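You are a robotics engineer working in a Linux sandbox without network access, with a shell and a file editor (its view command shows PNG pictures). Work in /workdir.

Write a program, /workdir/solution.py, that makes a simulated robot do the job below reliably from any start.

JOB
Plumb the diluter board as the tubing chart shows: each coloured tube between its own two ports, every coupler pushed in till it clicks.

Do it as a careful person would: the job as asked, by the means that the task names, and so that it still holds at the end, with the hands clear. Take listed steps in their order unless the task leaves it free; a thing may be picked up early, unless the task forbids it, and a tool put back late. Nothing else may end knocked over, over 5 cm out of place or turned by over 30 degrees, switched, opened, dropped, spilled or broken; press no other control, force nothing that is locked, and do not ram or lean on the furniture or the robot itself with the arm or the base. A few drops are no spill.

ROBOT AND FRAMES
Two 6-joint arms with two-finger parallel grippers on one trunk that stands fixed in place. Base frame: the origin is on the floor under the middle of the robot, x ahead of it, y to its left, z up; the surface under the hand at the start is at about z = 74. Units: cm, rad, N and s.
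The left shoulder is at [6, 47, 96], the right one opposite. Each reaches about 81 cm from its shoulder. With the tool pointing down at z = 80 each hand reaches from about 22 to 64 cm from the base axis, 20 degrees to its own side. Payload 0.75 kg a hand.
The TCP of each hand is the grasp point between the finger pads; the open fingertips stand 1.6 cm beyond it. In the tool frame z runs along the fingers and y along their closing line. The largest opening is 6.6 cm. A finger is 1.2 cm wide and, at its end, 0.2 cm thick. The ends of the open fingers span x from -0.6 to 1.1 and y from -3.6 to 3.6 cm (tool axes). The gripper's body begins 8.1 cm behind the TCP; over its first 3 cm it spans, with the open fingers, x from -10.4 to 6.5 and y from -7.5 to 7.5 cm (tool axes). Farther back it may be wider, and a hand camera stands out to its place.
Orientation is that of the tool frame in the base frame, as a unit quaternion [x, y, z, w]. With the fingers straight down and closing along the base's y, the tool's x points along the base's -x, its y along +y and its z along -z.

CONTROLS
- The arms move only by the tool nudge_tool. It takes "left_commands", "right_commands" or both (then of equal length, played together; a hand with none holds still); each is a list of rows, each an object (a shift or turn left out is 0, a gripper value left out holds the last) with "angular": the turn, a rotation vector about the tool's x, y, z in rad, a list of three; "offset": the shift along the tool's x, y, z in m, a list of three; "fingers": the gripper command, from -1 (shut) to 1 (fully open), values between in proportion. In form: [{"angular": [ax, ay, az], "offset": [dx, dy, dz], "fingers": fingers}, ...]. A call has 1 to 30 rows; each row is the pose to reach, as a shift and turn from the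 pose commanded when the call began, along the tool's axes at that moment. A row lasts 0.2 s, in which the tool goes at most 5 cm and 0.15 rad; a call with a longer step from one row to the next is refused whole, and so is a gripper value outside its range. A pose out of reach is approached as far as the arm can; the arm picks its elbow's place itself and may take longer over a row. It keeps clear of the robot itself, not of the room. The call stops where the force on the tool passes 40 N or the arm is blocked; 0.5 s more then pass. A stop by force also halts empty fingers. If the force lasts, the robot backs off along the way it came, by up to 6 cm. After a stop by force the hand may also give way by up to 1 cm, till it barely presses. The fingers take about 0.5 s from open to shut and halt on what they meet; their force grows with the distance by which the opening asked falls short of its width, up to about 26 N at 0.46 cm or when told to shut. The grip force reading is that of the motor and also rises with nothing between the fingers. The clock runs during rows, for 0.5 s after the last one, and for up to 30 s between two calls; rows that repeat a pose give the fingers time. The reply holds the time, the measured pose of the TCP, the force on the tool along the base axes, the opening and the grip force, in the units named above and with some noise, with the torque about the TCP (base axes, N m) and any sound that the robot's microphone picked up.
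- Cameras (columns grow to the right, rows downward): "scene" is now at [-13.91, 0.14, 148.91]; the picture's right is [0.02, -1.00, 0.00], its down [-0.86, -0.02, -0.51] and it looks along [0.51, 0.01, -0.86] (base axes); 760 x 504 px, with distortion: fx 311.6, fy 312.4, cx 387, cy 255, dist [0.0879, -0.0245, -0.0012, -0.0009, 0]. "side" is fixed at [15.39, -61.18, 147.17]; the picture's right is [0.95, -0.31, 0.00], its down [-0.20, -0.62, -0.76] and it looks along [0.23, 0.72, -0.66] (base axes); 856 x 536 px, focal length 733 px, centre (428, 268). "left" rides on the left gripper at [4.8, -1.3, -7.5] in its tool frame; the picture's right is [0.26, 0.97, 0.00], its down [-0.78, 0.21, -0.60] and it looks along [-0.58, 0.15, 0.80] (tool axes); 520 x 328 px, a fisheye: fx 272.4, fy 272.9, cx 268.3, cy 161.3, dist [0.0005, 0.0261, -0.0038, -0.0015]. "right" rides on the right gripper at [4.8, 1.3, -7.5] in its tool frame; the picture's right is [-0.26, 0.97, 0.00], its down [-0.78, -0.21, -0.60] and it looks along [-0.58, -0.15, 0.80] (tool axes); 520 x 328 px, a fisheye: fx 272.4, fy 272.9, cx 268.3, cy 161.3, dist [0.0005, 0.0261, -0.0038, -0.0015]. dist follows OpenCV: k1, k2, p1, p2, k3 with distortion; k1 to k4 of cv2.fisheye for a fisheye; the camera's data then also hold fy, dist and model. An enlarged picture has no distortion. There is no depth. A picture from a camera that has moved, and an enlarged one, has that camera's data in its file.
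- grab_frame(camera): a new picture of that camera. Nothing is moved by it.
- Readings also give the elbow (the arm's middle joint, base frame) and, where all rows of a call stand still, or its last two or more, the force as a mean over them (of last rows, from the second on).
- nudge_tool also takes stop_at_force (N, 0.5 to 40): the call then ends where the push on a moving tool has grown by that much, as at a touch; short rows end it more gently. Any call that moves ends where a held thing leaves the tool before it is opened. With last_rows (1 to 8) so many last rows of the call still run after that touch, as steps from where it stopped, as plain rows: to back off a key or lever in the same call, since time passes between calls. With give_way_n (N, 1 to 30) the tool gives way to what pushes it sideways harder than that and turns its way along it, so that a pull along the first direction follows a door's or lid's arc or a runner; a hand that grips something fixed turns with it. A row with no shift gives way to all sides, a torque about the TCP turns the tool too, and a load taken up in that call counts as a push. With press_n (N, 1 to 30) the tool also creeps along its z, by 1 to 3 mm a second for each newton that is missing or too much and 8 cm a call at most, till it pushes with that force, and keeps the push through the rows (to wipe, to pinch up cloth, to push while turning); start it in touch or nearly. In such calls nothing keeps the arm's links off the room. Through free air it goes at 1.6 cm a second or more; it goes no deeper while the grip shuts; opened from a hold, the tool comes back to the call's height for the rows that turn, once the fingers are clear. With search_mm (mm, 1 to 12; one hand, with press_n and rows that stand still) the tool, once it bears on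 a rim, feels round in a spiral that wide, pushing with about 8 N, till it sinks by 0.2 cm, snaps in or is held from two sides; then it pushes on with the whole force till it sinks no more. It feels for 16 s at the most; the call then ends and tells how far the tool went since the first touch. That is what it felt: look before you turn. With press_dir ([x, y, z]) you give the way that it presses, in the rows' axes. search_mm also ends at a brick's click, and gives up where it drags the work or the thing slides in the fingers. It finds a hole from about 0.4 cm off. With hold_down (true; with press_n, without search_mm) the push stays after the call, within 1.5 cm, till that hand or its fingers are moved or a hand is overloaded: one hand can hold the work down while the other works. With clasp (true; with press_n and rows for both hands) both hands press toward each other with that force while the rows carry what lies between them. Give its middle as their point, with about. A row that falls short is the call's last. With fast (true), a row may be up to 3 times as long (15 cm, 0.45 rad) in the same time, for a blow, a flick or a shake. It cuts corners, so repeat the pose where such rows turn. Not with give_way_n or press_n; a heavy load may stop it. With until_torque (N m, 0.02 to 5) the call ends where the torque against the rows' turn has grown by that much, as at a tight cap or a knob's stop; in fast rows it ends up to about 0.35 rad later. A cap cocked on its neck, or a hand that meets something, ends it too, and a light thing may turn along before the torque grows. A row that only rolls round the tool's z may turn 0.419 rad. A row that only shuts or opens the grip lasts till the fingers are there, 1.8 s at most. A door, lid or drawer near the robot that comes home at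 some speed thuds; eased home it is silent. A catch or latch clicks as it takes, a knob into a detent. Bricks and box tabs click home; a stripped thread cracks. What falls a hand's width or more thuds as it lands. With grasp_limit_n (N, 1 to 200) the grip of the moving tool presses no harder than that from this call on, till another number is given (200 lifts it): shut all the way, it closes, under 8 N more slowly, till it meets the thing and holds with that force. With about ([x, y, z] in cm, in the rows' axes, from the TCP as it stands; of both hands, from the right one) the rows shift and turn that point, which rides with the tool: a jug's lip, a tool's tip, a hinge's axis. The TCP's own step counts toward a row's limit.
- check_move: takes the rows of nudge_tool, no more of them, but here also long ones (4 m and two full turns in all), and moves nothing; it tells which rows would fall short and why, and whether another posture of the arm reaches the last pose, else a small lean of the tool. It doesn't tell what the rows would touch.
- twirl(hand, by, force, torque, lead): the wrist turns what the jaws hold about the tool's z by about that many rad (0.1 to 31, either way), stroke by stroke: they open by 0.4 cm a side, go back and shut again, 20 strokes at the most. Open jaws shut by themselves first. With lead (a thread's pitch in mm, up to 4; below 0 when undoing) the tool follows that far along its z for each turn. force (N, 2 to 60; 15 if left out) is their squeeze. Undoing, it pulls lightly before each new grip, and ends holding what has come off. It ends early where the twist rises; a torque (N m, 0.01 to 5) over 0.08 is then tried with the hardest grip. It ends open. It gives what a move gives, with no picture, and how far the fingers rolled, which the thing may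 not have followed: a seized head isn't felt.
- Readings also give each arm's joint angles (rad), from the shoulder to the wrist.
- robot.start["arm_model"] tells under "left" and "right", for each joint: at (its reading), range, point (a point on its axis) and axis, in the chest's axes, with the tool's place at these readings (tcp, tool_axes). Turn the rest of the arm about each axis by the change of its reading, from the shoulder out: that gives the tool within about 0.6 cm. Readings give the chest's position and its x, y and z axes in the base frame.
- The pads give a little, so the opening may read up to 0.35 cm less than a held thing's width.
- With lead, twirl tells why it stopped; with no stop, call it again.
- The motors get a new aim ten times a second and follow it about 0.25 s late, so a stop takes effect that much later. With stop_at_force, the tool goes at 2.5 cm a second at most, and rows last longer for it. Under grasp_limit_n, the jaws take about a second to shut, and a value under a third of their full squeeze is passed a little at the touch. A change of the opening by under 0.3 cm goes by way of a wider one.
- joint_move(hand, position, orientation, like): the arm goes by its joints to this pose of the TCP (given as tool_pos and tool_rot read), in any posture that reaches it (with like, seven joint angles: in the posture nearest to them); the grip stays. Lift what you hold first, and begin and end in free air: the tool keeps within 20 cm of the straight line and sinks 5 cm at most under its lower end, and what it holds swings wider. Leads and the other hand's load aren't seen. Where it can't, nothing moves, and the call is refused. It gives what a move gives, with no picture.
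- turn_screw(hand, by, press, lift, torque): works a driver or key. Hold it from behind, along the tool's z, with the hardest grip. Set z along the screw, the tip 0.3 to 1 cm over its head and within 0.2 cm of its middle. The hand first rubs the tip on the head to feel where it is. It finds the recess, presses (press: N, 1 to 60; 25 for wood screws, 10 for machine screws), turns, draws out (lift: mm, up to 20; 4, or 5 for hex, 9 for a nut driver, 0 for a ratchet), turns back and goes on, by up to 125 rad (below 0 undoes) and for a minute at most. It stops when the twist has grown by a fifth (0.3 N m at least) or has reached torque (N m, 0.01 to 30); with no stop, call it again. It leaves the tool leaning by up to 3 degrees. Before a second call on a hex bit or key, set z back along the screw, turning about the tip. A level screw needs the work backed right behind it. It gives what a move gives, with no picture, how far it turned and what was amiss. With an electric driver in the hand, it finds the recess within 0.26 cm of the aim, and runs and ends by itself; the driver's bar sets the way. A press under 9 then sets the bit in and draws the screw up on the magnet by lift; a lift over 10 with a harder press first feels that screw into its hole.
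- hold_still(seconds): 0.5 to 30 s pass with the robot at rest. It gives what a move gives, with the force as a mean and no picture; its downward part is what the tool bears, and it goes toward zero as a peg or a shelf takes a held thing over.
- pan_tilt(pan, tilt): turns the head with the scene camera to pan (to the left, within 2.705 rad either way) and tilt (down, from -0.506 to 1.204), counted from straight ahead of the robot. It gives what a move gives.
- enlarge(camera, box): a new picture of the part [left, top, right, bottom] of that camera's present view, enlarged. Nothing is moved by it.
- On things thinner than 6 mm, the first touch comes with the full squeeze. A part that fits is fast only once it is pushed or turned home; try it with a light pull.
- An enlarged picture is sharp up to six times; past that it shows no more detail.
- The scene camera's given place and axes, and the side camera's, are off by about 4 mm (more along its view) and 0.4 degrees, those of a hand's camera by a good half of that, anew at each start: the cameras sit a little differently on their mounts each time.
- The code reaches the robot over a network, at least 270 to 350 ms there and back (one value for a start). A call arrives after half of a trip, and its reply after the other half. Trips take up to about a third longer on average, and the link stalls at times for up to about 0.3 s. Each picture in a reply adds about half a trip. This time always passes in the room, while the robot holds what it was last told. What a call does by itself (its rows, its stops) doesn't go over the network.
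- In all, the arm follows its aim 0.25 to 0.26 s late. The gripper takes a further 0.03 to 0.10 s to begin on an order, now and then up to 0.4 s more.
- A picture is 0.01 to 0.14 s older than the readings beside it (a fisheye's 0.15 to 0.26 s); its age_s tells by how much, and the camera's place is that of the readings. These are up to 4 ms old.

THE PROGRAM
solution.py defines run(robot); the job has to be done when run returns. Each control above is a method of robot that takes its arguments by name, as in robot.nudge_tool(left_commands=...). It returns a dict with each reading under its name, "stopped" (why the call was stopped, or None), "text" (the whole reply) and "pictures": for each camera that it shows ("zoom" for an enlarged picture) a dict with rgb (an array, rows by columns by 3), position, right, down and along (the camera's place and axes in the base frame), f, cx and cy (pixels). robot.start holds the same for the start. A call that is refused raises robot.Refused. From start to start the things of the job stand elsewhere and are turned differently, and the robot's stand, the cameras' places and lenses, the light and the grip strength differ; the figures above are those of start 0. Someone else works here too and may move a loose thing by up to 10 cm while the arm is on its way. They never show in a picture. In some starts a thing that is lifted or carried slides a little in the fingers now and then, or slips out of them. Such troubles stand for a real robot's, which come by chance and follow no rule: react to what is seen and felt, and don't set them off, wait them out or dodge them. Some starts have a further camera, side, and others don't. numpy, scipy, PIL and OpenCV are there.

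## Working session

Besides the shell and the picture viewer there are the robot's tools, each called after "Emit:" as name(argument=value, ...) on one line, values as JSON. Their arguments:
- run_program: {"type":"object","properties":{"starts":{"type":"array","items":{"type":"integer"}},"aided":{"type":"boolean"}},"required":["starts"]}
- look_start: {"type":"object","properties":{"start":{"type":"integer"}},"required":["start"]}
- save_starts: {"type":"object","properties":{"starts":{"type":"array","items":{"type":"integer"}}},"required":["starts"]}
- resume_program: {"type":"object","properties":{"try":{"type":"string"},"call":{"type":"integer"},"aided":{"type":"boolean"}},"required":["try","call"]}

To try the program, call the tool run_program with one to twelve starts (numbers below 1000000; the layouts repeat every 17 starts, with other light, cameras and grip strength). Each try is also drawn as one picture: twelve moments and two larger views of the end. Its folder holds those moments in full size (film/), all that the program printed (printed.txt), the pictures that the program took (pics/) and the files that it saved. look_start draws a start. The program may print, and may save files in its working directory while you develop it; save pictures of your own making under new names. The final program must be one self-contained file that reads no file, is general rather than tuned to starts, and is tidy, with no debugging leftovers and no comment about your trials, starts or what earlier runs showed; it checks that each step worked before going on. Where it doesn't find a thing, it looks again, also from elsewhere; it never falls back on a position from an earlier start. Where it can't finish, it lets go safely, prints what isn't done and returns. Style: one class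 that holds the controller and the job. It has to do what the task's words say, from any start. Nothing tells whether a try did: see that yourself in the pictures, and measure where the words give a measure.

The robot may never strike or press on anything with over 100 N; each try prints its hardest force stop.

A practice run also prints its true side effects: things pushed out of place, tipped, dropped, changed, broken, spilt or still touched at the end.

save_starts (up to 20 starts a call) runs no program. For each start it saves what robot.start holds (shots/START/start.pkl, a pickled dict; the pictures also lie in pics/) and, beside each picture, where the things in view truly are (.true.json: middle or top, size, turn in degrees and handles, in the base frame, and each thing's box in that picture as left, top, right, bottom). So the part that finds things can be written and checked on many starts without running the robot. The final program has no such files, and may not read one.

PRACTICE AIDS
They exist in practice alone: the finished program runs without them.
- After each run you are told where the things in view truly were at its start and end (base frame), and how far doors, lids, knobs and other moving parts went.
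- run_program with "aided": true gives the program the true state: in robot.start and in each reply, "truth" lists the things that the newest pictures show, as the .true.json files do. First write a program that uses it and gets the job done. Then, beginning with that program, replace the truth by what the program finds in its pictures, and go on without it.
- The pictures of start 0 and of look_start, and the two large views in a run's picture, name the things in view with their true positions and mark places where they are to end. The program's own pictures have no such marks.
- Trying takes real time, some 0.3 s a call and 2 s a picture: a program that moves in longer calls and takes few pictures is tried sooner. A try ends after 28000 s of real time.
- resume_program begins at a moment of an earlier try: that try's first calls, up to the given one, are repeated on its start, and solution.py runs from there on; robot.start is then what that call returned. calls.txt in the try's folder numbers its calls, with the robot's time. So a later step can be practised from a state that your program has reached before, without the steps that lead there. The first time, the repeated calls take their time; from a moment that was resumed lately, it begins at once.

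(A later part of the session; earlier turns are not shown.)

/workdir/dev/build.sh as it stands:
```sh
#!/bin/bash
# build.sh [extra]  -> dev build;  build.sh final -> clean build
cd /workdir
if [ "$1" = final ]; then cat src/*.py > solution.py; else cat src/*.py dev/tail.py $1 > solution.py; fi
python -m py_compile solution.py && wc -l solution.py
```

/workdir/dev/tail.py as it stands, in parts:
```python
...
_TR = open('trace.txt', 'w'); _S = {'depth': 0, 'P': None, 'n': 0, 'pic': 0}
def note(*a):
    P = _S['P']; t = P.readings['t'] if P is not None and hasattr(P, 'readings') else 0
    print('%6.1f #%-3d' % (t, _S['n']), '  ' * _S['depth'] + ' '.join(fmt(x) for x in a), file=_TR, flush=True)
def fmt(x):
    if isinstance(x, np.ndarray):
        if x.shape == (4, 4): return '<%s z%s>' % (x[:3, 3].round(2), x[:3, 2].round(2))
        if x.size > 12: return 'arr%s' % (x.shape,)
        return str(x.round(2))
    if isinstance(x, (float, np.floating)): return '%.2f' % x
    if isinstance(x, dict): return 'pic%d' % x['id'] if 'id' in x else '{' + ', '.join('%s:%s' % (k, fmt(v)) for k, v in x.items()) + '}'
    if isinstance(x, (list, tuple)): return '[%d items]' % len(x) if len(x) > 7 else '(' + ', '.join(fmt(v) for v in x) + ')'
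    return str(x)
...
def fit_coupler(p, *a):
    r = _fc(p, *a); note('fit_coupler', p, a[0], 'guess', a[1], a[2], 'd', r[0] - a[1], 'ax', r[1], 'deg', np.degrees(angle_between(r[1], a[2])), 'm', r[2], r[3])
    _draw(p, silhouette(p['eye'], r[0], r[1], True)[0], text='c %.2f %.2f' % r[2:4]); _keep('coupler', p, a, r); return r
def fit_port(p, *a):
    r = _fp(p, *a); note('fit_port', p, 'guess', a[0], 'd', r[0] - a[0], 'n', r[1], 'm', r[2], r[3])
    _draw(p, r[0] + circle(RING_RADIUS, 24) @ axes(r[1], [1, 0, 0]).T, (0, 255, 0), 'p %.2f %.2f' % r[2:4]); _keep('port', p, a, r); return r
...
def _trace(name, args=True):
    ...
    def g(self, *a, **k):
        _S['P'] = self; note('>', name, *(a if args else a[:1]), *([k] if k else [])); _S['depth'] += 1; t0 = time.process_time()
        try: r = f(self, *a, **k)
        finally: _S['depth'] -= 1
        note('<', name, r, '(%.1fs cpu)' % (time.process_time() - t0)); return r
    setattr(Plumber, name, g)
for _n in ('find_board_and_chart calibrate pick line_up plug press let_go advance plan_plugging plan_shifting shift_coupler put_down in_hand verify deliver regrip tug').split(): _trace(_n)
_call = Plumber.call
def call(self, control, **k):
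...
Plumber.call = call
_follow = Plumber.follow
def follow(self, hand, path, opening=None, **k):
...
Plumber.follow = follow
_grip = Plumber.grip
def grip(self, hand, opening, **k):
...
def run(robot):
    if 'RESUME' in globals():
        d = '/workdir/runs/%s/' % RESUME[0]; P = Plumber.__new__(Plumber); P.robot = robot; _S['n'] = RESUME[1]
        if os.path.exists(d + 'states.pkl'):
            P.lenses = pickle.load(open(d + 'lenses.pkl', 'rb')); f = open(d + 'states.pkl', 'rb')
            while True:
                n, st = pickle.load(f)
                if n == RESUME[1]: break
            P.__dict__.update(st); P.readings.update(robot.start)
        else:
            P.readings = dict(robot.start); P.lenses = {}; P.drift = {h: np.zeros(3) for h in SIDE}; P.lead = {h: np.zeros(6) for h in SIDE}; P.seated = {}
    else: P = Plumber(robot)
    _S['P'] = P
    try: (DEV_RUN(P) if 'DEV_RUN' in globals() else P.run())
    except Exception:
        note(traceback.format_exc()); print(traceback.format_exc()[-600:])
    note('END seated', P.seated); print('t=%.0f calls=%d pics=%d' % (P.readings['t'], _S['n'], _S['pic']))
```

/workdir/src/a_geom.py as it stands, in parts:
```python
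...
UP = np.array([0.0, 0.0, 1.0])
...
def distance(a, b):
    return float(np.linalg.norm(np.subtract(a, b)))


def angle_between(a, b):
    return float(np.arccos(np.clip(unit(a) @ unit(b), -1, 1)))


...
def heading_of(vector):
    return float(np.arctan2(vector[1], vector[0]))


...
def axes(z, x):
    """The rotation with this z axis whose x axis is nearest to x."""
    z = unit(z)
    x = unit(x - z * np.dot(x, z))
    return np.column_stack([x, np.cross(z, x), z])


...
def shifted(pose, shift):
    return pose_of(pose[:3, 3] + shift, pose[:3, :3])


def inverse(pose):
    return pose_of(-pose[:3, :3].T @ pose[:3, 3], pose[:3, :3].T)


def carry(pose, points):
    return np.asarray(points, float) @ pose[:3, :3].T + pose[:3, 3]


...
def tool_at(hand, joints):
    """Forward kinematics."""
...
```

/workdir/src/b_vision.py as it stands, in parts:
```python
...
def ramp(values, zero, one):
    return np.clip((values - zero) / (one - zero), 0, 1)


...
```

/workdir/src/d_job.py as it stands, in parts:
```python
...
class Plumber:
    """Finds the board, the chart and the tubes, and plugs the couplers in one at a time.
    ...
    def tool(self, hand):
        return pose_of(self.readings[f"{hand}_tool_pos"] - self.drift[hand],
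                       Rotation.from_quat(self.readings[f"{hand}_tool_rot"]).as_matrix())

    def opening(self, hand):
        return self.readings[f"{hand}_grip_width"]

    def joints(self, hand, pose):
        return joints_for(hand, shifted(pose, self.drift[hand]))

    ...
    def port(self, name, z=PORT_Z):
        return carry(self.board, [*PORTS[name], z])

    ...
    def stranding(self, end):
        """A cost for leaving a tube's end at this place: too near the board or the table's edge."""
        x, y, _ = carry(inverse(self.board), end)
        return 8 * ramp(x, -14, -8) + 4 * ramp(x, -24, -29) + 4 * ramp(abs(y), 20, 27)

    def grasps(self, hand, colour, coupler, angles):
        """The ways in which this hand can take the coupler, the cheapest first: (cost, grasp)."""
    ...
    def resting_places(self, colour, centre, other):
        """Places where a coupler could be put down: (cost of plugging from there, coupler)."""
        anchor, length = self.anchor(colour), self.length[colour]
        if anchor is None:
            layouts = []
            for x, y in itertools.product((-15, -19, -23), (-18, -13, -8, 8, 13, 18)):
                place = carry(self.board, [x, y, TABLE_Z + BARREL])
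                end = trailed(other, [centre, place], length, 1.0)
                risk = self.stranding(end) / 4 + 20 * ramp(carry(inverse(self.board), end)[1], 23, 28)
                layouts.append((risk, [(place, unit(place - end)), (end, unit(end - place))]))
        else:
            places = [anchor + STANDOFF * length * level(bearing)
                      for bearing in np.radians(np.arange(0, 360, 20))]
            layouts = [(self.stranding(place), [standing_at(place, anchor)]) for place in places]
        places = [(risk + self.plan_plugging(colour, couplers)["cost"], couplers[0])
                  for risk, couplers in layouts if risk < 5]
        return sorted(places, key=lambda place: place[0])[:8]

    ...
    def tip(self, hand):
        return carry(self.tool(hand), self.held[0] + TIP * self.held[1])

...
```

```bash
        self.grip(hand, 0)
        centre, axis = moved(inverse(self.tool(hand)), coupler)
        self.held = centre * [1, 0, 1], unit(axis * [1, 0, 1])
        return self.holding(hand)

    def holding(self, hand):
        return 0.95 < self.opening(hand) < 1.6

    def sight_port(self, hand, colour, port, reach):
        """Measure the held coupler and the port in one picture: (port, its normal), or None."""
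        tool = self.tool(hand)
        centre, axis = moved(tool, self.held)
        picture, hidden = self.hand_look(hand, [centre - 0.8 * axis, port], 1.6 + 0.7 * reach)
        for slip, lean in ((0.6, 0.25), (1.5, 0.7)):
            *seen, match, on_edge = fit_coupler(picture, colour, centre, axis, slip, lean, hidden,
                                                tool[:3, 1])
            if match > 0.25 and on_edge > 0.7:
                self.held = moved(inverse(tool), seen)
                break
        port, normal, match, on_edge = fit_port(picture, port, reach, hidden)
        return (port, normal) if match > 0.3 and on_edge > 0.6 else None

    def tip(self, hand):
        return carry(self.tool(hand), self.held[0] + TIP * self.held[1])

    def line_up(self, hand, colour, name, port, reach):
        """Bring the stem just over the port's hole and square to it: (port, its normal), or None."""
        for height in (1.2, 0.6, 0.6, 0.6, 0.6):
            seen = self.holding(hand) and self.sight_port(hand, colour, port, reach)
            tool = self.tool(hand)
            if not self.holding(hand):
                return None
            if not seen:
                reach = 3.0
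                self.slide(hand, -level(heading_of(tool[:3, 2])) - 0.3 * UP)
                continue
            (port, normal), reach = seen, 0.6
            axis = tool[:3, :3] @ self.held[1]
            above = self.tip(hand) - port
            if (above @ normal < 0.8 and np.linalg.norm(np.cross(above, normal)) < 0.07
                    and angle_between(axis, -normal) < 0.03):
                break
            rotation = turn(swing_onto(axis, -normal)) @ tool[:3, :3]
            goal = pose_of(port - rotation @ (self.held[0] + TIP * self.held[1]), rotation)
            final = posed(self.held, self.port(name, SEATED_Z), -UP, rotation[:, 2])
            if (self.crowding(hand, [final], HELD_WIDTH, []) == np.inf
                    or not self.ease(hand, shifted(goal, height * normal), -normal,
                                     0.06 if height < 1 else 0.25)):
                return None
        return seen or None

    def push_home(self, hand, port, normal):
        """Push the stem, now in the hole, home, rocking it if need be. True if it clicked."""
        clicks = self.clicks
        round_about = np.tile(circle(1, 8), (2, 1))
        for force, rock in ((16, 0), (18, 6), (23, 9)):
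            left = 1.2 + (self.tip(hand) - port) @ normal
            forces = [-normal * force * share for share in (0.3, 0.6, 1, 1)]
            if rock:
                forces += [*(rock * round_about - force * normal), -force * normal]
            self.push(hand, -normal * np.clip(left, 0, 0.9), forces)
            if self.clicks > clicks:
                return True
        return False

    def plug(self, hand, colour, name):
        """Set the held coupler, now over its port, into the hole and push it home."""
        port, reach = self.port(name), 3.0
        for _ in range(4):
            seen = self.line_up(hand, colour, name, port, reach)
            if seen is None:
                return False
            (port, normal), reach = seen, 0.8
            self.push(hand, -normal * ((self.tip(hand) - port) @ normal + 0.5), [-2 * normal] * 2)
            port, _ = self.sight_port(hand, colour, port, 0.5) or seen
            if (port - self.tip(hand)) @ normal > 0.25 and self.push_home(hand, port, normal):
                self.seated[name] = colour
                self.push(hand, np.zeros(3), [np.zeros(3)])
                return True
            self.push(hand, 0.3 * normal, [6 * normal] * 2)
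            self.slide(hand, normal * max(0, 1.0 - (self.tip(hand) - port) @ normal))
        return False

    def deliver(self, hand, colour, other):
        """Carry the held coupler to a port and plug it in. Returns the option that was tried."""
        plan = self.best_option(colour, self.deliveries(hand, colour, self.tool(hand), self.held, other))
        if plan["cost"] < np.inf:
            if self.follow(hand, plan["path"]) and self.plug(hand, colour, plan["port"]):
                self.loose[colour] = [plan["other end"]]
                return True
            self.failures.append(plan["final"])
        return False

    def put_down(self, hand, colour, other):
        """Put the held coupler where it can well be taken again, or else on the table below."""
        start = self.tool(hand)
        places = self.resting_places(colour, carry(start, self.held[0]), other)
        places = [(min(cost, 40), coupler) for cost, coupler in places]
        plan = self.best_option(colour, self.set_downs(hand, colour, start, self.held, places))
        if plan["cost"] < np.inf:
            self.follow(hand, plan["path"] + straight(plan["path"][-1], plan["final"], 0.7))

    def let_go(self, hand):
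        self.grip(hand, PICK_OPENING)
        self.slide(hand, UP - 4 * self.tool(hand)[:3, 2])

    def advance(self, colour, plan):
        """Take a coupler of this colour, and plug it in or put it in a better place."""
        near = self.approach(colour, plan)
        if near is not None:
            plan, coupler = near
            hand, other = plan["hand"], self.other_end(colour, coupler, self.loose[colour])
            if not self.pick(hand, colour, plan, coupler):
                self.failures.append(plan["start"])
            elif not (plan["port"] and self.deliver(hand, colour, other)) and self.holding(hand):
                self.put_down(hand, colour, other)
            self.let_go(hand)
        for hand in SIDE:
            self.park(hand)

    # ------------------------------------------------------------ the whole job

    def plumb(self):
        """Plug the tubes in, those with the farthest ports first."""
        tries = dict.fromkeys(COLOURS, 0)
        rank = {colour: -max(PORTS[name][0] for name in self.chart[colour]) for colour in COLOURS}
        while True:
            left = [colour for colour in COLOURS
                    if self.open_ports(colour) and tries[colour] < TRIES_PER_TUBE]
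            if not left:
                return
            self.survey()
            due = ([colour for colour in left if self.anchor(colour) is not None]
                   or [colour for colour in left if rank[colour] == min(map(rank.get, left))])
            colour = min(due, key=lambda colour: self.plan_plugging(colour, self.loose[colour])["cost"])
            tries[colour] += 1
            self.advance(colour, self.plan(colour))

    def run(self):
        for hand in SIDE:
            self.park(hand)
        if not self.find_board_and_chart():
            print("Nothing done: the board or its chart wasn't found.")
            return
        for hand in SIDE:
            self.calibrate(hand)
            self.park(hand)
        self.plumb()
        missing = [name for name in PORTS if name not in self.seated]
        print("Not plugged in: " + ", ".join(missing) if missing else "All ten couplers clicked home.")


def run(robot):
    Plumber(robot).run()
E
cat > dev/p1.py <<'E'
exec(open('/workdir/dev/env.py').read())
import json
CH={'blue': ['splitter A', 'filter in'], 'green': ['filter out', 'valve in'], 'red': ['splitter B', 'capillary in'], 'yellow': ['mixer B', 'valve out'], 'black': ['mixer A', 'capillary out']}
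class R: pass
def make(i):
    r=R(); r.start=pickle.load(open(f'/workdir/shots/{i}/start.pkl','rb')); P=Plumber(r); P.chart=CH
    th=json.load(open(f'/workdir/shots/{i}/pics/000_scene.true.json'))['things']
    c=r.start['pictures']['scene']; K=np.array([[c['f'],0,c['cx']],[0,c.get('fy',c['f']),c['cy']],[0,0,1]])
    und=cv2.undistort(c['rgb'],K,np.array(c['dist'],float)); B,m=find_board(develop(dict(c,rgb=und),camera_pose(c)))
    P.board=board_pose([51.2 if B[0,3]<53.7 else 56.2,round((B[1,3]-1)/5)*5+1,0])
    for col in COLOURS:
        cs=[t for t in th if t['name']==col+' coupler']
        if len(cs)<2: print('missing',i,col); continue
        a,b=[np.array(t['centre']) for t in cs]; P.loose[col]=[(a+[0,0,.05],unit(a-b)),(b+[0,0,.05],unit(b-a))]; P.length[col]=distance(a,b)
        P.lying[col]=np.linspace(a,b,80)-[0,0,0.2]
    return P
def short(n): return ''.join(w[0].upper() for w in n.split())
if __name__=='__main__':
  for i in ([int(a) for a in sys.argv[1:]] or range(17)):
    P=make(i); print('== start',i,P.board[:2,3]); B=lambda p:'%.0f,%.0f'%tuple(carry(inverse(P.board),p)[:2])
    todo=[['blue','green'],['black'],['red','yellow']]
    for grp in todo:
      while grp:
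        col=min(grp,key=lambda c:P.plan_plugging(c,P.loose[c])['cost']); grp.remove(col); out=[]; t0=time.time()
        for k in range(5):
            if not P.open_ports(col): break
            o=P.plan(col)
            if o['cost']==np.inf:
                out.append('NONE '+' '.join(B(c[0]) for c in P.loose[col]))
                for n in CH[col]: P.seated[n]=col
                break
            cp=moved(o['start'],o['held']); fin=moved(o['final'],o['held'])
            if o['port']:
                out.append('%.1f %s %s>%s h%.0f'%(o['cost'],o['hand'][0],B(cp[0]),short(o['port']),np.degrees(heading_of(o['final'][:3,2])))); P.seated[o['port']]=col; P.loose[col]=[o['other end']]
            else:
                out.append('SHIFT %.1f %s a%.0f %s>%s'%(o['cost'],o['hand'][0],np.degrees(angle_between(o['held'][1],UP)),B(cp[0]),B(fin[0])))
                c=fin[0]-0.4*UP
                if P.anchor(col) is None: e=trailed(P.other_end(col,cp,P.loose[col]),[cp[0],c],P.length[col],1); P.loose[col]=[(c,fin[1]),(e,-fin[1])]
                else: P.loose[col]=[(c,fin[1])]
        P.lying[col]=np.zeros((0,3))
        print(' %-6s'%col,' | '.join(out),'%.0fs'%(time.time()-t0),flush=True)
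E
(python dev/p1.py 0 1 2 3 4 5 6 7 8 > /tmp/pa.txt 2>&1 &  python dev/p1.py 9 10 11 12 13 14 15 16 > /tmp/pb.txt 2>&1; wait); cat /tmp/pa.txt /tmp/pb.txt
```

```text
== start 0 [51.2  6. ]
 blue   2.9 l -23,13>SA h-90 | 1.2 l -14,10>FI h10 0s
 green  5.3 l -17,23>VI h-90 | 3.6 r -18,-15>FO h80 0s
 black  6.9 l -25,25>CO h-80 | 1.4 r -24,-13>MA h80 0s
 yellow SHIFT 10.0 l a115 -12,17>-15,-13 | 2.0 r -6,-32>MB h100 | 0.8 r -15,-8>VO h0 8s
 red    SHIFT 5.0 l a90 -15,1>-19,18 | 2.0 l -19,18>SB h-100 | 0.4 l -15,8>CI h30 8s
== start 1 [56.2  1. ]
 blue   5.6 l -23,13>SA h-70 | 3.2 l -14,10>FI h-0 0s
 green  6.6 l -19,18>VI h-80 | 3.7 r -17,-16>FO h70 0s
 black  2.0 r -24,-26>MA h70 | 2.4 l -17,-4>CO h-80 0s
 yellow SHIFT 8.8 l a115 -12,23>-15,-8 | 1.6 r -15,-29>MB h90 | 0.5 r -15,-9>VO h-10 8s
 red    SHIFT 6.1 l a90 -17,5>-23,18 | 2.6 l -23,18>SB h-90 | 0.5 l -15,8>CI h10 8s
== start 2 [51.2 -4. ]
 blue   6.8 r -23,-21>FI h80 | 0.9 l -14,9>SA h0 0s
 green  SHIFT 8.9 l a70 -21,16>-23,18 | 6.3 r -19,-9>VI h100 | 6.6 r -18,8>FO h90 9s
 black  4.2 l -22,25>CO h-80 | 1.4 r -24,-13>MA h80 0s
 yellow SHIFT 7.6 r a90 -10,-9>-23,-18 | 1.9 r -23,-18>MB h100 | 0.4 r -14,-7>VO h-30 7s
 red    SHIFT 7.4 l a90 -15,7>-23,18 | 3.5 l -23,18>SB h-100 | 0.8 l -15,7>CI h10 9s
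== start 3 [56.2  1. ]
 green  6.1 l -17,23>VI h-80 | 3.6 r -16,-17>FO h70 0s
 blue   7.3 l -22,10>SA h-70 | 3.2 l -14,11>FI h0 0s
 black  4.1 r -28,-13>MA h70 | 2.0 l -14,-2>CO h-10 0s
 yellow SHIFT 7.4 l a90 -12,8>-23,8 | 3.8 r -19,-16>MB h90 | 0.6 r -15,-8>VO h-10 15s
 red    SHIFT 8.9 l a115 -14,-2>-15,18 | 4.3 l -15,18>SB h-90 | 0.5 l -14,8>CI h10 10s
== start 4 [51.2  1. ]
 green  4.9 l -23,18>VI h-90 | 2.6 r -15,-18>FO h80 0s
 blue   5.5 l -24,11>SA h-80 | 2.0 l -14,10>FI h0 0s
 black  SHIFT 7.7 r a90 -28,-21>-19,-18 | 1.8 r -19,-18>MA h80 | 0.8 l -16,-3>CO h-80 10s
 red    SHIFT 4.8 l a90 -16,6>-23,18 | 1.9 l -23,18>SB h-100 | 0.5 l -14,7>CI h20 11s
 yellow SHIFT 8.2 r a90 -13,-5>-23,-18 | 2.9 r -23,-18>MB h90 | 0.7 r -14,-7>VO h-20 11s
== start 5 [56.2  1. ]
 green  6.1 l -21,23>VI h-80 | 3.6 r -16,-17>FO h70 0s
 blue   SHIFT 6.8 l a90 -23,3>-23,18 | 3.9 l -23,18>SA h-70 | 3.2 l -14,9>FI h0 12s
 black  2.2 r -27,-18>MA h70 | 2.0 l -14,-1>CO h-10 1s
 yellow SHIFT 10.9 r a90 -11,-4>-23,-18 | 3.7 r -23,-18>MB h90 | 0.9 r -14,-7>VO h-10 7s
 red    SHIFT 6.1 l a90 -15,7>-23,18 | 2.7 l -23,18>SB h-90 | 0.5 l -14,7>CI h10 9s
== start 6 [51.2  6. ]
 green  4.7 l -18,23>VI h-90 | 3.6 r -17,-16>FO h80 0s
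 blue   4.9 l -25,10>SA h-80 | 1.4 l -14,10>FI h0 0s
 black  SHIFT 8.6 l a90 -29,11>-15,18 | 2.7 l -15,18>CO h-80 | 1.6 r -23,-11>MA h70 11s
 red    SHIFT 6.1 r a90 -15,-18>-23,-13 | 3.3 l -15,7>SB h-110 | 0.4 l -15,8>CI h30 9s
 yellow SHIFT 7.7 l a115 -12,23>-15,-8 | 1.7 r -12,-29>MB h100 | 0.7 r -14,-9>VO h0 9s
== start 7 [51.2  1. ]
 green  6.2 l -12,23>VI h-90 | 3.8 r -21,-10>FO h80 0s
 blue   SHIFT 11.3 l a90 -10,1>-23,18 | 4.2 l -23,18>SA h-80 | 1.9 l -13,8>FI h0 16s
 black  7.4 r -27,-20>MA h80 | 0.7 l -14,-2>CO h-80 0s
 yellow SHIFT 9.7 l a90 -20,23>-23,8 | 5.1 r -9,-8>MB h110 | 0.5 r -15,-8>VO h-20 8s
 red    SHIFT 5.7 l a90 -15,2>-23,18 | 1.8 l -23,18>SB h-100 | 0.5 l -15,7>CI h20 10s
== start 8 [56.2 -4. ]
 green  SHIFT 7.9 r a90 -20,-2>-23,-18 | 4.8 r -23,-18>VI h80 | 8.8 r -16,9>FO h80 9s
 blue   SHIFT 9.2 l a90 -24,6>-23,18 | 6.0 l -23,18>SA h-70 | 4.5 l -14,10>FI h-10 19s
 black  1.9 r -29,-22>MA h70 | 1.2 r -15,-2>CO h10 0s
 yellow SHIFT 7.5 r a90 -10,-8>-23,-18 | 2.1 r -23,-18>MB h90 | 0.5 r -14,-7>VO h-20 6s
 red    SHIFT 9.7 l a90 -20,8>-23,18 | 6.4 l -23,18>SB h-90 | 0.8 l -14,7>CI h-0 12s
== start 9 [56.2  6. ]
 blue   5.3 l -24,8>SA h-70 | 2.2 l -14,10>FI h10 0s
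 green  5.5 l -18,18>VI h-80 | 6.2 r -17,-16>FO h60 0s
 black  2.9 l -27,19>CO h-80 | 1.4 r -24,-13>MA h70 0s
 yellow 12.5 l -14,16>VO h-20 | 0.7 r -13,-22>MB h70 6s
 red    SHIFT 5.2 l a90 -17,2>-23,18 | 1.9 l -23,18>SB h-90 | 0.4 l -14,7>CI h30 8s
== start 10 [56.2  1. ]
 blue   4.0 l -24,16>SA h-70 | 3.2 l -15,11>FI h0 0s
 green  6.3 l -15,23>VI h-80 | 3.6 r -16,-17>FO h70 0s
 black  2.1 r -29,-22>MA h70 | 2.2 l -15,-3>CO h-80 0s
 yellow SHIFT 8.6 r a90 -12,-11>-23,-18 | 4.6 r -23,-18>MB h90 | 1.1 r -14,-7>VO h-10 11s
 red    SHIFT 7.1 l a90 -16,4>-23,18 | 2.8 l -23,18>SB h-90 | 0.5 l -15,7>CI h10 8s
== start 11 [56.2  1. ]
 green  8.0 l -21,14>VI h-80 | 3.9 r -19,-14>FO h70 7s
 blue   SHIFT 7.0 l a90 -24,4>-23,18 | 3.5 l -23,18>SA h-80 | 3.2 l -15,11>FI h0 8s
 black  4.7 r -18,-30>MA h70 | 1.8 l -12,1>CO h-80 0s
 yellow SHIFT 10.0 r a90 -10,-9>-23,-18 | 4.0 r -23,-18>MB h90 | 0.8 r -14,-7>VO h-10 6s
 red    SHIFT 6.8 l a115 -15,3>-19,18 | 2.9 l -19,18>SB h-90 | 0.6 l -14,7>CI h10 8s
== start 12 [56.2  1. ]
 blue   6.3 l -23,12>SA h-70 | 3.2 l -14,10>FI h0 0s
 green  7.0 l -19,16>VI h-80 | 3.6 r -16,-17>FO h70 0s
 black  2.1 r -26,-28>MA h70 | 2.5 l -17,-5>CO h-80 0s
 yellow SHIFT 10.5 r a115 -11,-6>-19,-18 | 5.0 r -19,-18>MB h90 | 1.0 r -14,-7>VO h-10 8s
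 red    SHIFT 9.2 l a90 -16,-0>-23,18 | 3.0 l -23,18>SB h-90 | 0.5 l -14,7>CI h10 9s
== start 13 [51.2 -9. ]
 blue   7.9 r -26,-21>FI h80 | 1.2 l -14,9>SA h0 8s
 green  8.9 r -20,-3>VI h90 | 6.6 r -15,10>FO h90 8s
 black  1.8 r -17,-28>MA h90 | 0.7 r -18,-6>CO h0 0s
 red    10.2 r -18,-12>SB h80 | 0.8 l -19,17>CI h0 7s
 yellow SHIFT 5.9 r a90 -10,-14>-19,-18 | 2.2 r -19,-18>MB h80 | 0.4 r -14,-10>VO h-30 8s
== start 14 [51.2 -4. ]
 blue   6.6 r -23,-19>FI h80 | 1.0 l -14,9>SA h0 0s
 green  7.1 l -18,22>VI h-90 | 1.9 r -18,-15>FO h80 1s
 black  SHIFT 7.4 r a90 -27,-20>-19,-18 | 1.6 r -19,-18>MA h90 | 0.8 r -16,-3>CO h10 7s
 yellow 5.9 r -11,-16>MB h100 | 0.4 r -16,-9>VO h-30 0s
 red    SHIFT 6.2 l a90 -16,12>-23,18 | 3.4 l -23,18>SB h-100 | 0.7 l -15,8>CI h10 11s
== start 15 [56.2  1. ]
 green  6.7 l -21,17>VI h-80 | 3.6 r -16,-17>FO h70 0s
 blue   SHIFT 9.5 l a70 -24,7>-19,18 | 4.0 l -19,18>SA h-70 | 3.2 l -14,10>FI h0 13s
 black  2.2 r -29,-20>MA h70 | 2.0 l -14,-1>CO h-10 1s
 yellow 12.4 l -14,25>VO h-40 | 0.7 r -16,-19>MB h70 5s
 red    SHIFT 5.8 l a90 -15,8>-23,18 | 2.7 l -23,18>SB h-90 | 0.6 l -14,7>CI h10 9s
== start 16 [51.2 -4. ]
 green  6.8 l -23,20>VI h-90 | 1.8 r -16,-17>FO h80 0s
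 blue   SHIFT 7.2 l a90 -24,5>-23,18 | 3.9 l -23,18>SA h-80 | 3.5 l -14,11>FI h0 12s
 black  SHIFT 7.1 r a90 -27,-19>-15,-18 | 1.4 r -15,-18>MA h90 | 1.0 r -15,-2>CO h10 6s
 red    SHIFT 7.2 l a90 -17,7>-23,18 | 3.8 l -23,18>SB h-100 | 1.0 l -14,7>CI h10 11s
 yellow SHIFT 5.3 r a90 -13,-5>-23,-18 | 1.9 r -23,-18>MB h100 | 0.4 r -14,-7>VO h-30 9s
```

```bash
cd /workdir; python - <<'E'
s=open('src/d_job.py').read()
s=s.replace('''                risk = self.stranding(end) / 4 + 20 * ramp(carry(inverse(self.board), end)[1], 23, 28)
''','''                x, y, _ = carry(inverse(self.board), end)
                risk = (0.35 * max(0, length - distance(place, other)) + 4 * ramp(x, -12, -8)
                        + 5 * ramp(x, -26, -31) + 10 * ramp(y, 23, 28) + 5 * ramp(y, -30, -38))
''')
open('src/d_job.py','w').write(s)
s=open('dev/tail.py').read()
s=s.replace("        if x.size > 12: return 'arr%s' % (x.shape,)\n        return str(x.round(2))","        if x.size > 12: return 'arr%s' % (x.shape,)\n        return '[' + ' '.join('%.2f' % v for v in x.ravel()) + ']'")
s=s.replace("return '<%s z%s>' % (x[:3, 3].round(2), x[:3, 2].round(2))","return '<%s z%s>' % (fmt(x[:3, 3]), fmt(x[:3, 2]))")
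s=s.replace("    if isinstance(x, dict): return","""    if isinstance(x, dict) and 'cost' in x:
        if x['cost'] == np.inf: return 'NOPLAN'
        B = lambda p: '%.0f,%.0f' % tuple(carry(inverse(_S['P'].board), carry(p, x['held'][0]))[:2])
        return 'PLAN %.1f %s a%.0f %s>%s h%.0f' % (x['cost'], x['hand'][0], np.degrees(angle_between(x['held'][1], UP)), B(x['start']), x['port'] or B(x['final']), np.degrees(heading_of(x['final'][:3, 2])))
    if isinstance(x, dict): return""")
a=s.index("for _n in ("); b=s.index("_call = Plumber.call")
s=s[:a]+"for _n in ('find_board_and_chart calibrate approach pick line_up plug push_home let_go advance put_down deliver').split(): _trace(_n)\n"+s[b:]
a=s.index("_follow = Plumber.follow"); b=s.index("_grip = Plumber.grip")
s=s[:a]+'''_drive = Plumber.drive
def drive(self, hand, targets, opening=None, loads=None):
    r = _drive(self, hand, targets, opening, loads); g = shifted(tool_at(hand, targets[-1]), -self.drift[hand]); t = self.tool(hand)
    note('push' if loads is not None else 'drive', hand[0], len(targets), 'to', g[:3, 3], 'err', t[:3, 3] - g[:3, 3], 'dq', ((self.joints(hand, t) - targets[-1]) * 1e3).round().astype(int).tolist(), 'w', self.opening(hand), 'F', np.array(self.readings[hand + '_contact_force']).round().astype(int).tolist(), '' if r else 'STOPPED')
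    return r
Plumber.drive = drive
_sp = Plumber.sight_port
def sight_port(self, hand, colour, port, reach):
    r = _sp(self, hand, colour, port, reach); t = self.tool(hand); c, x = self.held
    s = 'held %s a%.1f y%.1f' % (fmt(c), np.degrees(np.arctan2(x[0], x[2])), np.degrees(x[1]))
    if r: F = axes(r[1], t[:3, 2]); s = 'tip-port(fwd,left,up) %s tilt %s ' % (fmt((self.tip(hand) - r[0]) @ F), fmt(np.degrees((t[:3, :3] @ x) @ F)[:2])) + s
    note('SIGHT', s); return r
Plumber.sight_port = sight_port
'''+s[b:]
s=s.replace("note('fit_coupler', p, a[0], 'guess', a[1], a[2], 'd', r[0] - a[1], 'ax', r[1], 'deg', np.degrees(angle_between(r[1], a[2])), 'm', r[2], r[3])","note('fit_coupler', p, a[0], 'at', r[0], 'd', r[0] - a[1], 'ax', r[1], 'deg', np.degrees(angle_between(r[1], a[2])), 'm', r[2], r[3])")
s=s.replace("note('fit_port', p, 'guess', a[0], 'd'","note('fit_port', p, 'd'")
s=s.replace("def note(*a):\n    P = _S['P']; t = P.readings['t'] if P is not None and hasattr(P, 'readings') else 0","def note(*a):\n    P = _S['P']; t = P.readings['t'] if P is not None and hasattr(P, 'readings') else 0")
open('dev/tail.py','w').write(s)
E
cat > dev/s.py <<'E'
import sys,re,glob
# compact trace:  s.py run [from to [regex]]
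runs=[r.split('/')[-1] for p in sys.argv[1].split(',') for r in sorted(glob.glob('/workdir/runs/'+p+('_*' if '_' not in p else '')),key=lambda r:int(r.split('start')[1]))]
for run in runs:
  print('=====',run)
  a=float(sys.argv[2]) if len(sys.argv)>2 else None; b=float(sys.argv[3]) if len(sys.argv)>3 else 1e9
  line=''
  for l in open('/workdir/runs/%s/trace.txt'%run):
    m=re.match(r'\s*([\d.]+) #(\d+)\s+(.*)',l)
    if not m: print(l.rstrip()[:200]); continue
    t=float(m[1]); s=re.sub(r'; the commanded pose is now the measured one|nudge_tool |\(\d+\.\ds cpu\)','',m[3]); s=re.sub(r'\s+',' ',s)
    if a is not None:
        if a<=t<=b and (len(sys.argv)<5 or re.search(sys.argv[4],s)): print(m[1],'#'+m[2],s[:190])
        continue
    if s.startswith('> advance'):
        if line: print(line)
        line='%.0f #%s %s:'%(t,m[2],s[10:].replace('PLAN ','').strip())
    elif s.startswith('< approach None'): line+=' NOT-SEEN'
    elif s.startswith('< pick False'): line+=' PICK-FAIL'
    elif s.startswith('> line_up'): line+=' L'
    elif s.startswith('< line_up None'): line+='(none)'
    elif s.startswith('> push_home'): line+=' H'
    elif s.startswith('< push_home False'): line+='(fail)'
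    elif s.startswith('> put_down'): line+=' putdown'
    elif s.startswith('< deliver False'): line+=' DELIVER-FAIL'
    elif s.startswith('!!'): line+=' ['+s[3:].replace('None ','').replace('heard: ','')[:70]+']'
    elif s.startswith('< calibrate False'): print(s)
    elif s.startswith('END'): print(line); line=''; print(m[1],'END',s.count(':'),'seated')
    elif s.startswith('Trace'): print(line); line=''; print(s)
E
dev/build.sh
```

```text
1551 solution.py
```

Emit:
run_program(starts=[1,6,10,12], aided=true)

```text
start 1: the program ran to its end; ended at 923 s after 419 calls; force stops 0; side effects: none; picture: runs/015_start1/film.png
truly, at the start (base frame, cm): black tube middle [30.9, -5.6, 74.3]; black coupler middle [29.5, 13.4, 74.7], turned 4.0 degrees; black coupler middle [31.9, -24.6, 74.7], turned 4.0 degrees; blue tube middle [33.0, -1.4, 74.3]; blue coupler middle [33.2, 13.6, 74.7], turned -1.0 degrees; blue coupler middle [32.6, -16.4, 74.7], turned -1.0 degrees; green tube middle [37.0, 5.9, 74.4]; green coupler middle [37.4, 19.4, 74.7], turned -2.0 degrees; green coupler middle [36.4, -7.6, 74.7], turned -2.0 degrees; red tube middle [38.4, -6.3, 74.4]; red coupler middle [39.1, 6.2, 74.7], turned -4.0 degrees; red coupler middle [37.5, -18.7, 74.7], turned -4.0 degrees; yellow tube middle [43.5, 11.2, 74.4]; yellow coupler middle [44.5, 23.6, 74.7], turned -5.0 degrees; yellow coupler middle [42.5, -1.3, 74.7], turned -5.0 degrees
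truly, at the end (base frame, cm): black tube middle [55.5, -6.9, 87.2]; black coupler middle [51.6, 3.5, 78.7], turned 85.0 degrees; black coupler middle [59.2, -18.0, 78.7], turned -89.0 degrees; blue tube middle [60.2, 13.1, 86.3]; blue coupler middle [59.2, 20.0, 78.7], turned -45.0 degrees; blue coupler middle [60.8, 7.0, 78.7], turned 163.0 degrees; green tube middle [56.4, -4.1, 85.9]; green coupler middle [51.6, -2.9, 78.7], turned -53.0 degrees; green coupler middle [60.8, -5.0, 78.7], turned -97.0 degrees; red tube middle [52.4, 16.0, 85.5]; red coupler middle [52.8, 20.1, 78.7], turned -67.0 degrees; red coupler middle [51.6, 13.0, 78.7], turned -102.0 degrees; yellow tube middle [52.3, -14.0, 85.5]; yellow coupler middle [51.6, -10.9, 78.7], turned -11.0 degrees; yellow coupler middle [52.8, -18.0, 78.7], turned -69.0 degrees; thumb nut middle [46.7, -52.8, 82.8], turned -90.0 degrees
All ten couplers clicked home.
t=923 calls=419 pics=120

start 6: the program ran to its end; ended at 934 s after 426 calls; force stops 0; side effects: none; picture: runs/015_start6/film.png
truly, at the start (base frame, cm): black tube middle [22.7, -1.5, 74.3]; black coupler middle [22.3, 17.4, 74.7], turned 1.0 degrees; black coupler middle [22.8, -20.6, 74.7], turned 1.0 degrees; blue tube middle [28.1, 1.5, 74.3]; blue coupler middle [26.2, 16.4, 74.7], turned 6.0 degrees; blue coupler middle [29.6, -13.4, 74.7], turned 6.0 degrees; green tube middle [32.4, 15.4, 74.4]; green coupler middle [33.3, 28.8, 74.7], turned -4.0 degrees; green coupler middle [31.3, 1.9, 74.7], turned -4.0 degrees; red tube middle [36.6, 0.4, 74.4]; red coupler middle [36.4, 12.9, 74.7], turned 0.0 degrees; red coupler middle [36.6, -12.1, 74.7], turned 0.0 degrees; yellow tube middle [39.0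, 16.2, 74.4]; yellow coupler middle [39.5, 28.7, 74.7], turned -2.0 degrees; yellow coupler middle [38.4, 3.7, 74.7], turned -2.0 degrees; crusted mirror middle [52.5, -35.0, 76.0], turned -90.0 degrees
truly, at the end (base frame, cm): black tube middle [41.0, -3.2, 81.6]; black coupler middle [46.6, 8.5, 78.7], turned -55.0 degrees; black coupler middle [36.2, -19.6, 74.9], turned -170.0 degrees; blue tube middle [55.0, 18.1, 86.4]; blue coupler middle [54.2, 25.0, 78.7], turned -68.0 degrees; blue coupler middle [55.8, 12.0, 78.7], turned 161.0 degrees; green tube middle [51.4, 0.6, 85.9]; green coupler middle [46.6, 2.0, 78.7], turned -64.0 degrees; green coupler middle [55.8, 0.0, 78.7], turned -132.0 degrees; red tube middle [47.3, 21.0, 85.5]; red coupler middle [47.8, 25.0, 78.7], turned -87.0 degrees; red coupler middle [46.6, 18.0, 78.7], turned -139.0 degrees; yellow tube middle [47.7, -10.0, 85.5]; yellow coupler middle [46.6, -6.0, 78.7], turned 8.0 degrees; yellow coupler middle [47.8, -13.1, 78.8], turned -121.0 degrees; thumb nut middle [41.7, -47.8, 82.8], turned -90.0 degrees
Not plugged in: mixer A
t=934 calls=426 pics=120

start 10: the program ran to its end; ended at 1416 s after 698 calls; force stops 0; side effects: none; picture: runs/015_start10/film.png
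truly, at the start (base frame, cm): black tube middle [28.1, -2.3, 74.3]; black coupler middle [28.2, 16.7, 74.7], turned -1.0 degrees; black coupler middle [27.7, -21.3, 74.7], turned -1.0 degrees; blue tube middle [32.4, 2.4, 74.3]; blue coupler middle [32.6, 17.4, 74.7], turned -1.0 degrees; blue coupler middle [32.0, -12.6, 74.7], turned -1.0 degrees; green tube middle [39.5, 10.6, 74.4]; green coupler middle [41.3, 24.0, 74.7], turned -8.0 degrees; green coupler middle [37.4, -2.7, 74.7], turned -8.0 degrees; red tube middle [40.2, -7.5, 74.4]; red coupler middle [40.6, 4.9, 74.7], turned -2.0 degrees; red coupler middle [39.7, -20.0, 74.7], turned -2.0 degrees; yellow tube middle [44.6, 2.7, 74.4]; yellow coupler middle [44.7, 15.2, 74.7], turned 0.0 degrees; yellow coupler middle [44.5, -9.8, 74.7], turned 0.0 degrees
truly, at the end (base frame, cm): black tube middle [55.7, -6.9, 87.3]; black coupler middle [51.6, 3.5, 78.7], turned 35.0 degrees; black coupler middle [59.2, -18.0, 78.7], turned -93.0 degrees; blue tube middle [60.1, 13.0, 86.3]; blue coupler middle [59.2, 20.0, 78.7], turned -44.0 degrees; blue coupler middle [60.8, 7.0, 78.7], turned 127.0 degrees; green tube middle [56.5, -4.3, 85.9]; green coupler middle [51.6, -3.0, 78.7], turned -48.0 degrees; green coupler middle [60.8, -5.1, 78.7], turned -109.0 degrees; red tube middle [52.4, 16.1, 85.5]; red coupler middle [52.8, 20.0, 78.7], turned -64.0 degrees; red coupler middle [51.6, 13.0, 78.7], turned -116.0 degrees; yellow tube middle [52.3, -14.1, 85.6]; yellow coupler middle [51.6, -11.0, 78.7], turned -18.0 degrees; yellow coupler middle [52.8, -18.0, 78.7], turned -74.0 degrees; thumb nut middle [46.7, -52.8, 82.8], turned -90.0 degrees
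All ten couplers clicked home.
t=1416 calls=698 pics=197

start 12: the program ran to its end; ended at 1405 s after 567 calls; force stops 3, the hardest at 45 N; side effects: none; picture: runs/015_start12/film.png
truly, at the start (base frame, cm): black tube middle [29.5, -7.5, 74.3]; black coupler middle [28.4, 11.5, 74.7], turned 3.0 degrees; black coupler middle [30.2, -26.5, 74.7], turned 3.0 degrees; blue tube middle [33.7, -1.9, 74.3]; blue coupler middle [32.8, 13.0, 74.7], turned 3.0 degrees; blue coupler middle [34.4, -16.9, 74.7], turned 3.0 degrees; green tube middle [37.0, 3.9, 74.4]; green coupler middle [36.9, 17.4, 74.7], turned 0.0 degrees; green coupler middle [36.9, -9.6, 74.7], turned 0.0 degrees; red tube middle [43.4, -11.4, 74.4]; red coupler middle [40.6, 0.8, 74.7], turned 13.0 degrees; red coupler middle [46.2, -23.6, 74.7], turned 13.0 degrees; yellow tube middle [43.9, 7.7, 74.4]; yellow coupler middle [43.0, 20.1, 74.7], turned 4.0 degrees; yellow coupler middle [44.7, -4.8, 74.7], turned 4.0 degrees; tubing chart middle [77.1, 2.2, 87.3], turned -84.0 degrees
truly, at the end (base frame, cm): black tube middle [26.1, -8.4, 74.3]; black coupler middle [25.2, 10.5, 74.7], turned -5.0 degrees; black coupler middle [30.3, -26.9, 74.7], turned 19.0 degrees; blue tube middle [60.0, 13.1, 86.3]; blue coupler middle [59.2, 20.0, 78.7], turned -45.0 degrees; blue coupler middle [60.7, 7.0, 78.7], turned 146.0 degrees; green tube middle [50.6, 4.6, 82.0]; green coupler middle [47.6, 15.5, 76.1], turned -152.0 degrees; green coupler middle [51.6, -3.0, 78.7], turned 11.0 degrees; red tube middle [52.5, 16.1, 85.5]; red coupler middle [52.8, 20.0, 78.7], turned -68.0 degrees; red coupler middle [51.6, 13.0, 78.7], turned -139.0 degrees; yellow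 tube middle [52.3, -13.9, 85.5]; yellow coupler middle [51.6, -11.0, 78.7], turned 15.0 degrees; yellow coupler middle [52.8, -18.0, 78.7], turned -71.0 degrees; thumb nut middle [46.7, -52.8, 82.8], turned -90.0 degrees
Not plugged in: filter out, capillary out, mixer A
t=1405 calls=567 pics=174
```

```bash
cd /workdir; python dev/s.py 015
```

```text
===== 015_start1
42 #15 blue 7.3 l a52 -23,13>splitter A h-70: L H [snap]
102 #41 blue 3.1 l a52 -12,7>filter in h0: L(none) DELIVER-FAIL putdown
162 #68 blue 5.7 l a52 -13,5>filter in h0: L H [snap]
241 #106 green 15.5 l a52 -19,19>valve in h-80: L H [snap]
314 #138 green 3.6 r a52 -9,-22>filter out h70: L H [snap]
387 #174 black 2.0 r a52 -24,-26>mixer A h70: L H [snap]
454 #205 black 1.4 l a52 -18,-0>capillary out h-10: L H [snap]
537 #245 yellow 11.4 r a115 -14,-2>-15,-18 h85: putdown
588 #264 yellow 4.2 r a52 -22,-18>mixer B h90: L H [snap]
638 #287 yellow 1.3 r a52 -9,-3>valve out h-10: L H [snap]
730 #333 red 6.2 l a90 -17,5>-23,18 h98: putdown
769 #346 red 2.4 l a52 -23,19>splitter B h-90: L H [snap]
842 #381 red 2.0 l a52 -8,3>capillary in h10: L H [snap]
922.8 END 10 seated
===== 015_start6
39 #15 blue 6.1 l a52 -25,11>splitter A h-90: L H [snap]
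120 #54 blue 1.2 l a52 -13,5>filter in h10: L L H [snap]
233 #111 green 13.7 l a52 -18,23>valve in h-90: L H [snap]
320 #151 green 3.8 r a52 -17,-18>filter out h80: L H [snap]
391 #186 black 9.2 l a90 -29,12>-15,18 h72: putdown
424 #198 black 2.8 l a52 -15,18>capillary out h-80: L H [snap]
496 #231 black NOPLAN: NOT-SEEN
496 #232 black NOPLAN: NOT-SEEN
496 #233 black NOPLAN: NOT-SEEN
496 #234 black NOPLAN: NOT-SEEN
496 #235 black NOPLAN: NOT-SEEN
496 #236 red 6.6 r a90 -14,-18>-23,-18 h-109: putdown
545 #251 red 3.8 l a52 -15,5>splitter B h-110: L H [snap]
646 #300 red 0.8 l a52 -12,7>capillary in h20: L H [snap]
706 #330 yellow 18.5 l a90 -11,23>-19,18 h108: putdown
752 #344 yellow 12.9 l a52 -19,18>valve out h-20: L H [snap]
843 #383 yellow 0.4 r a52 -1,-29>mixer B h100: L H [snap]
933.7 END 9 seated
===== 015_start10
42 #15 blue 6.4 l a52 -23,16>splitter A h-70: L H [snap]
136 #60 blue 3.4 l a52 -15,11>filter in h0: L L L H [snap]
294 #146 green 15.6 l a52 -14,23>valve in h-80: L L H [snap]
428 #212 green 3.6 r a52 -9,-22>filter out h70: L L L H [snap]
609 #311 black 2.1 r a52 -28,-22>mixer A h70: L L H [snap]
712 #364 black 2.7 l a52 -11,2>capillary out h-80: PICK-FAIL
752 #380 black 2.3 l a52 -14,5>capillary out h-80: NOT-SEEN
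767 #385 black 4.8 l a52 -13,4>capillary out h-80: NOT-SEEN
782 #390 black 9.3 l a52 -13,5>capillary out h-80: NOT-SEEN
797 #395 black 10.5 l a52 -13,4>capillary out h-10: L L L H [snap]
1000 #498 yellow 8.7 r a90 -11,-11>-23,-18 h-113: putdown
1040 #511 yellow 4.8 r a52 -22,-18>mixer B h90: L L H [snap]
1132 #559 yellow 1.8 r a52 -8,-2>valve out h-10: L H [snap]
1186 #587 red 7.5 l a90 -15,4>-23,18 h102: putdown
1242 #609 red 2.9 l a52 -22,18>splitter B h-90: L L H [snap]
1352 #666 red 1.6 l a52 -9,3>capillary in h10: L H [snap]
1415.9 END 10 seated
===== 015_start12
48 #19 blue 6.3 l a70 -23,12>-23,18 h92: putdown
87 #31 blue 4.3 l a52 -23,18>splitter A h-70: L H [snap]
148 #59 blue 3.1 l a52 -13,6>filter in h0: L H [snap]
222 #95 green 15.9 l a52 -19,16>valve in h-80: L(none) DELIVER-FAIL putdown
302 #131 green 18.4 r a90 -28,-6>-23,-18 h-91: putdown
344 #146 green 15.6 r a52 -23,-19>valve in h80: L L L H [stopped in row 4 (right hand): the force on the tool passed its limit ] [stopped in row 11 (right hand): the force on the tool passed its limit](fail) L H [stopped in row 21 (right hand): the force on the tool passed its limit](fail) DELIVER-FAIL putdown
555 #250 green 17.5 r a52 -15,-19>valve in h80: L H [snap]
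624 #279 green 10.0 l a52 -10,12>-22,-4 h-0: putdown
668 #295 green 10.1 l a52 -11,13>-22,-4 h-0: putdown
715 #313 green 10.1 l a52 -9,13>-22,-4 h-0: putdown
755 #327 black NOPLAN: NOT-SEEN
755 #328 black NOPLAN: NOT-SEEN
755 #329 black NOPLAN: NOT-SEEN
755 #330 black NOPLAN: NOT-SEEN
755 #331 black NOPLAN: NOT-SEEN
755 #332 black NOPLAN: NOT-SEEN
755 #333 black NOPLAN: NOT-SEEN
755 #334 red 10.1 l a90 -15,-0>-23,18 h108: PICK-FAIL
854 #347 red 12.6 l a90 -15,-0>-23,18 h108: PICK-FAIL
890 #359 red 14.0 r a52 -15,-0>-23,13 h111: putdown
937 #371 red 6.8 l a52 -22,13>splitter B h-90: L H [snap]
1001 #401 red 5.0 l a52 -10,6>capillary in h0: L H(fail) L H [snap]
1138 #468 yellow 20.2 r a115 -11,-5>-19,-18 h74: putdown
1188 #484 yellow 10.0 r a115 -18,-19>-23,-18 h83: putdown
1262 #505 yellow 11.7 r a52 -22,-20>mixer B h90: L H [snap]
1351 #540 yellow 1.0 r a52 -11,-4>valve out h-10: L H [snap]
1405.0 END 7 seated
```

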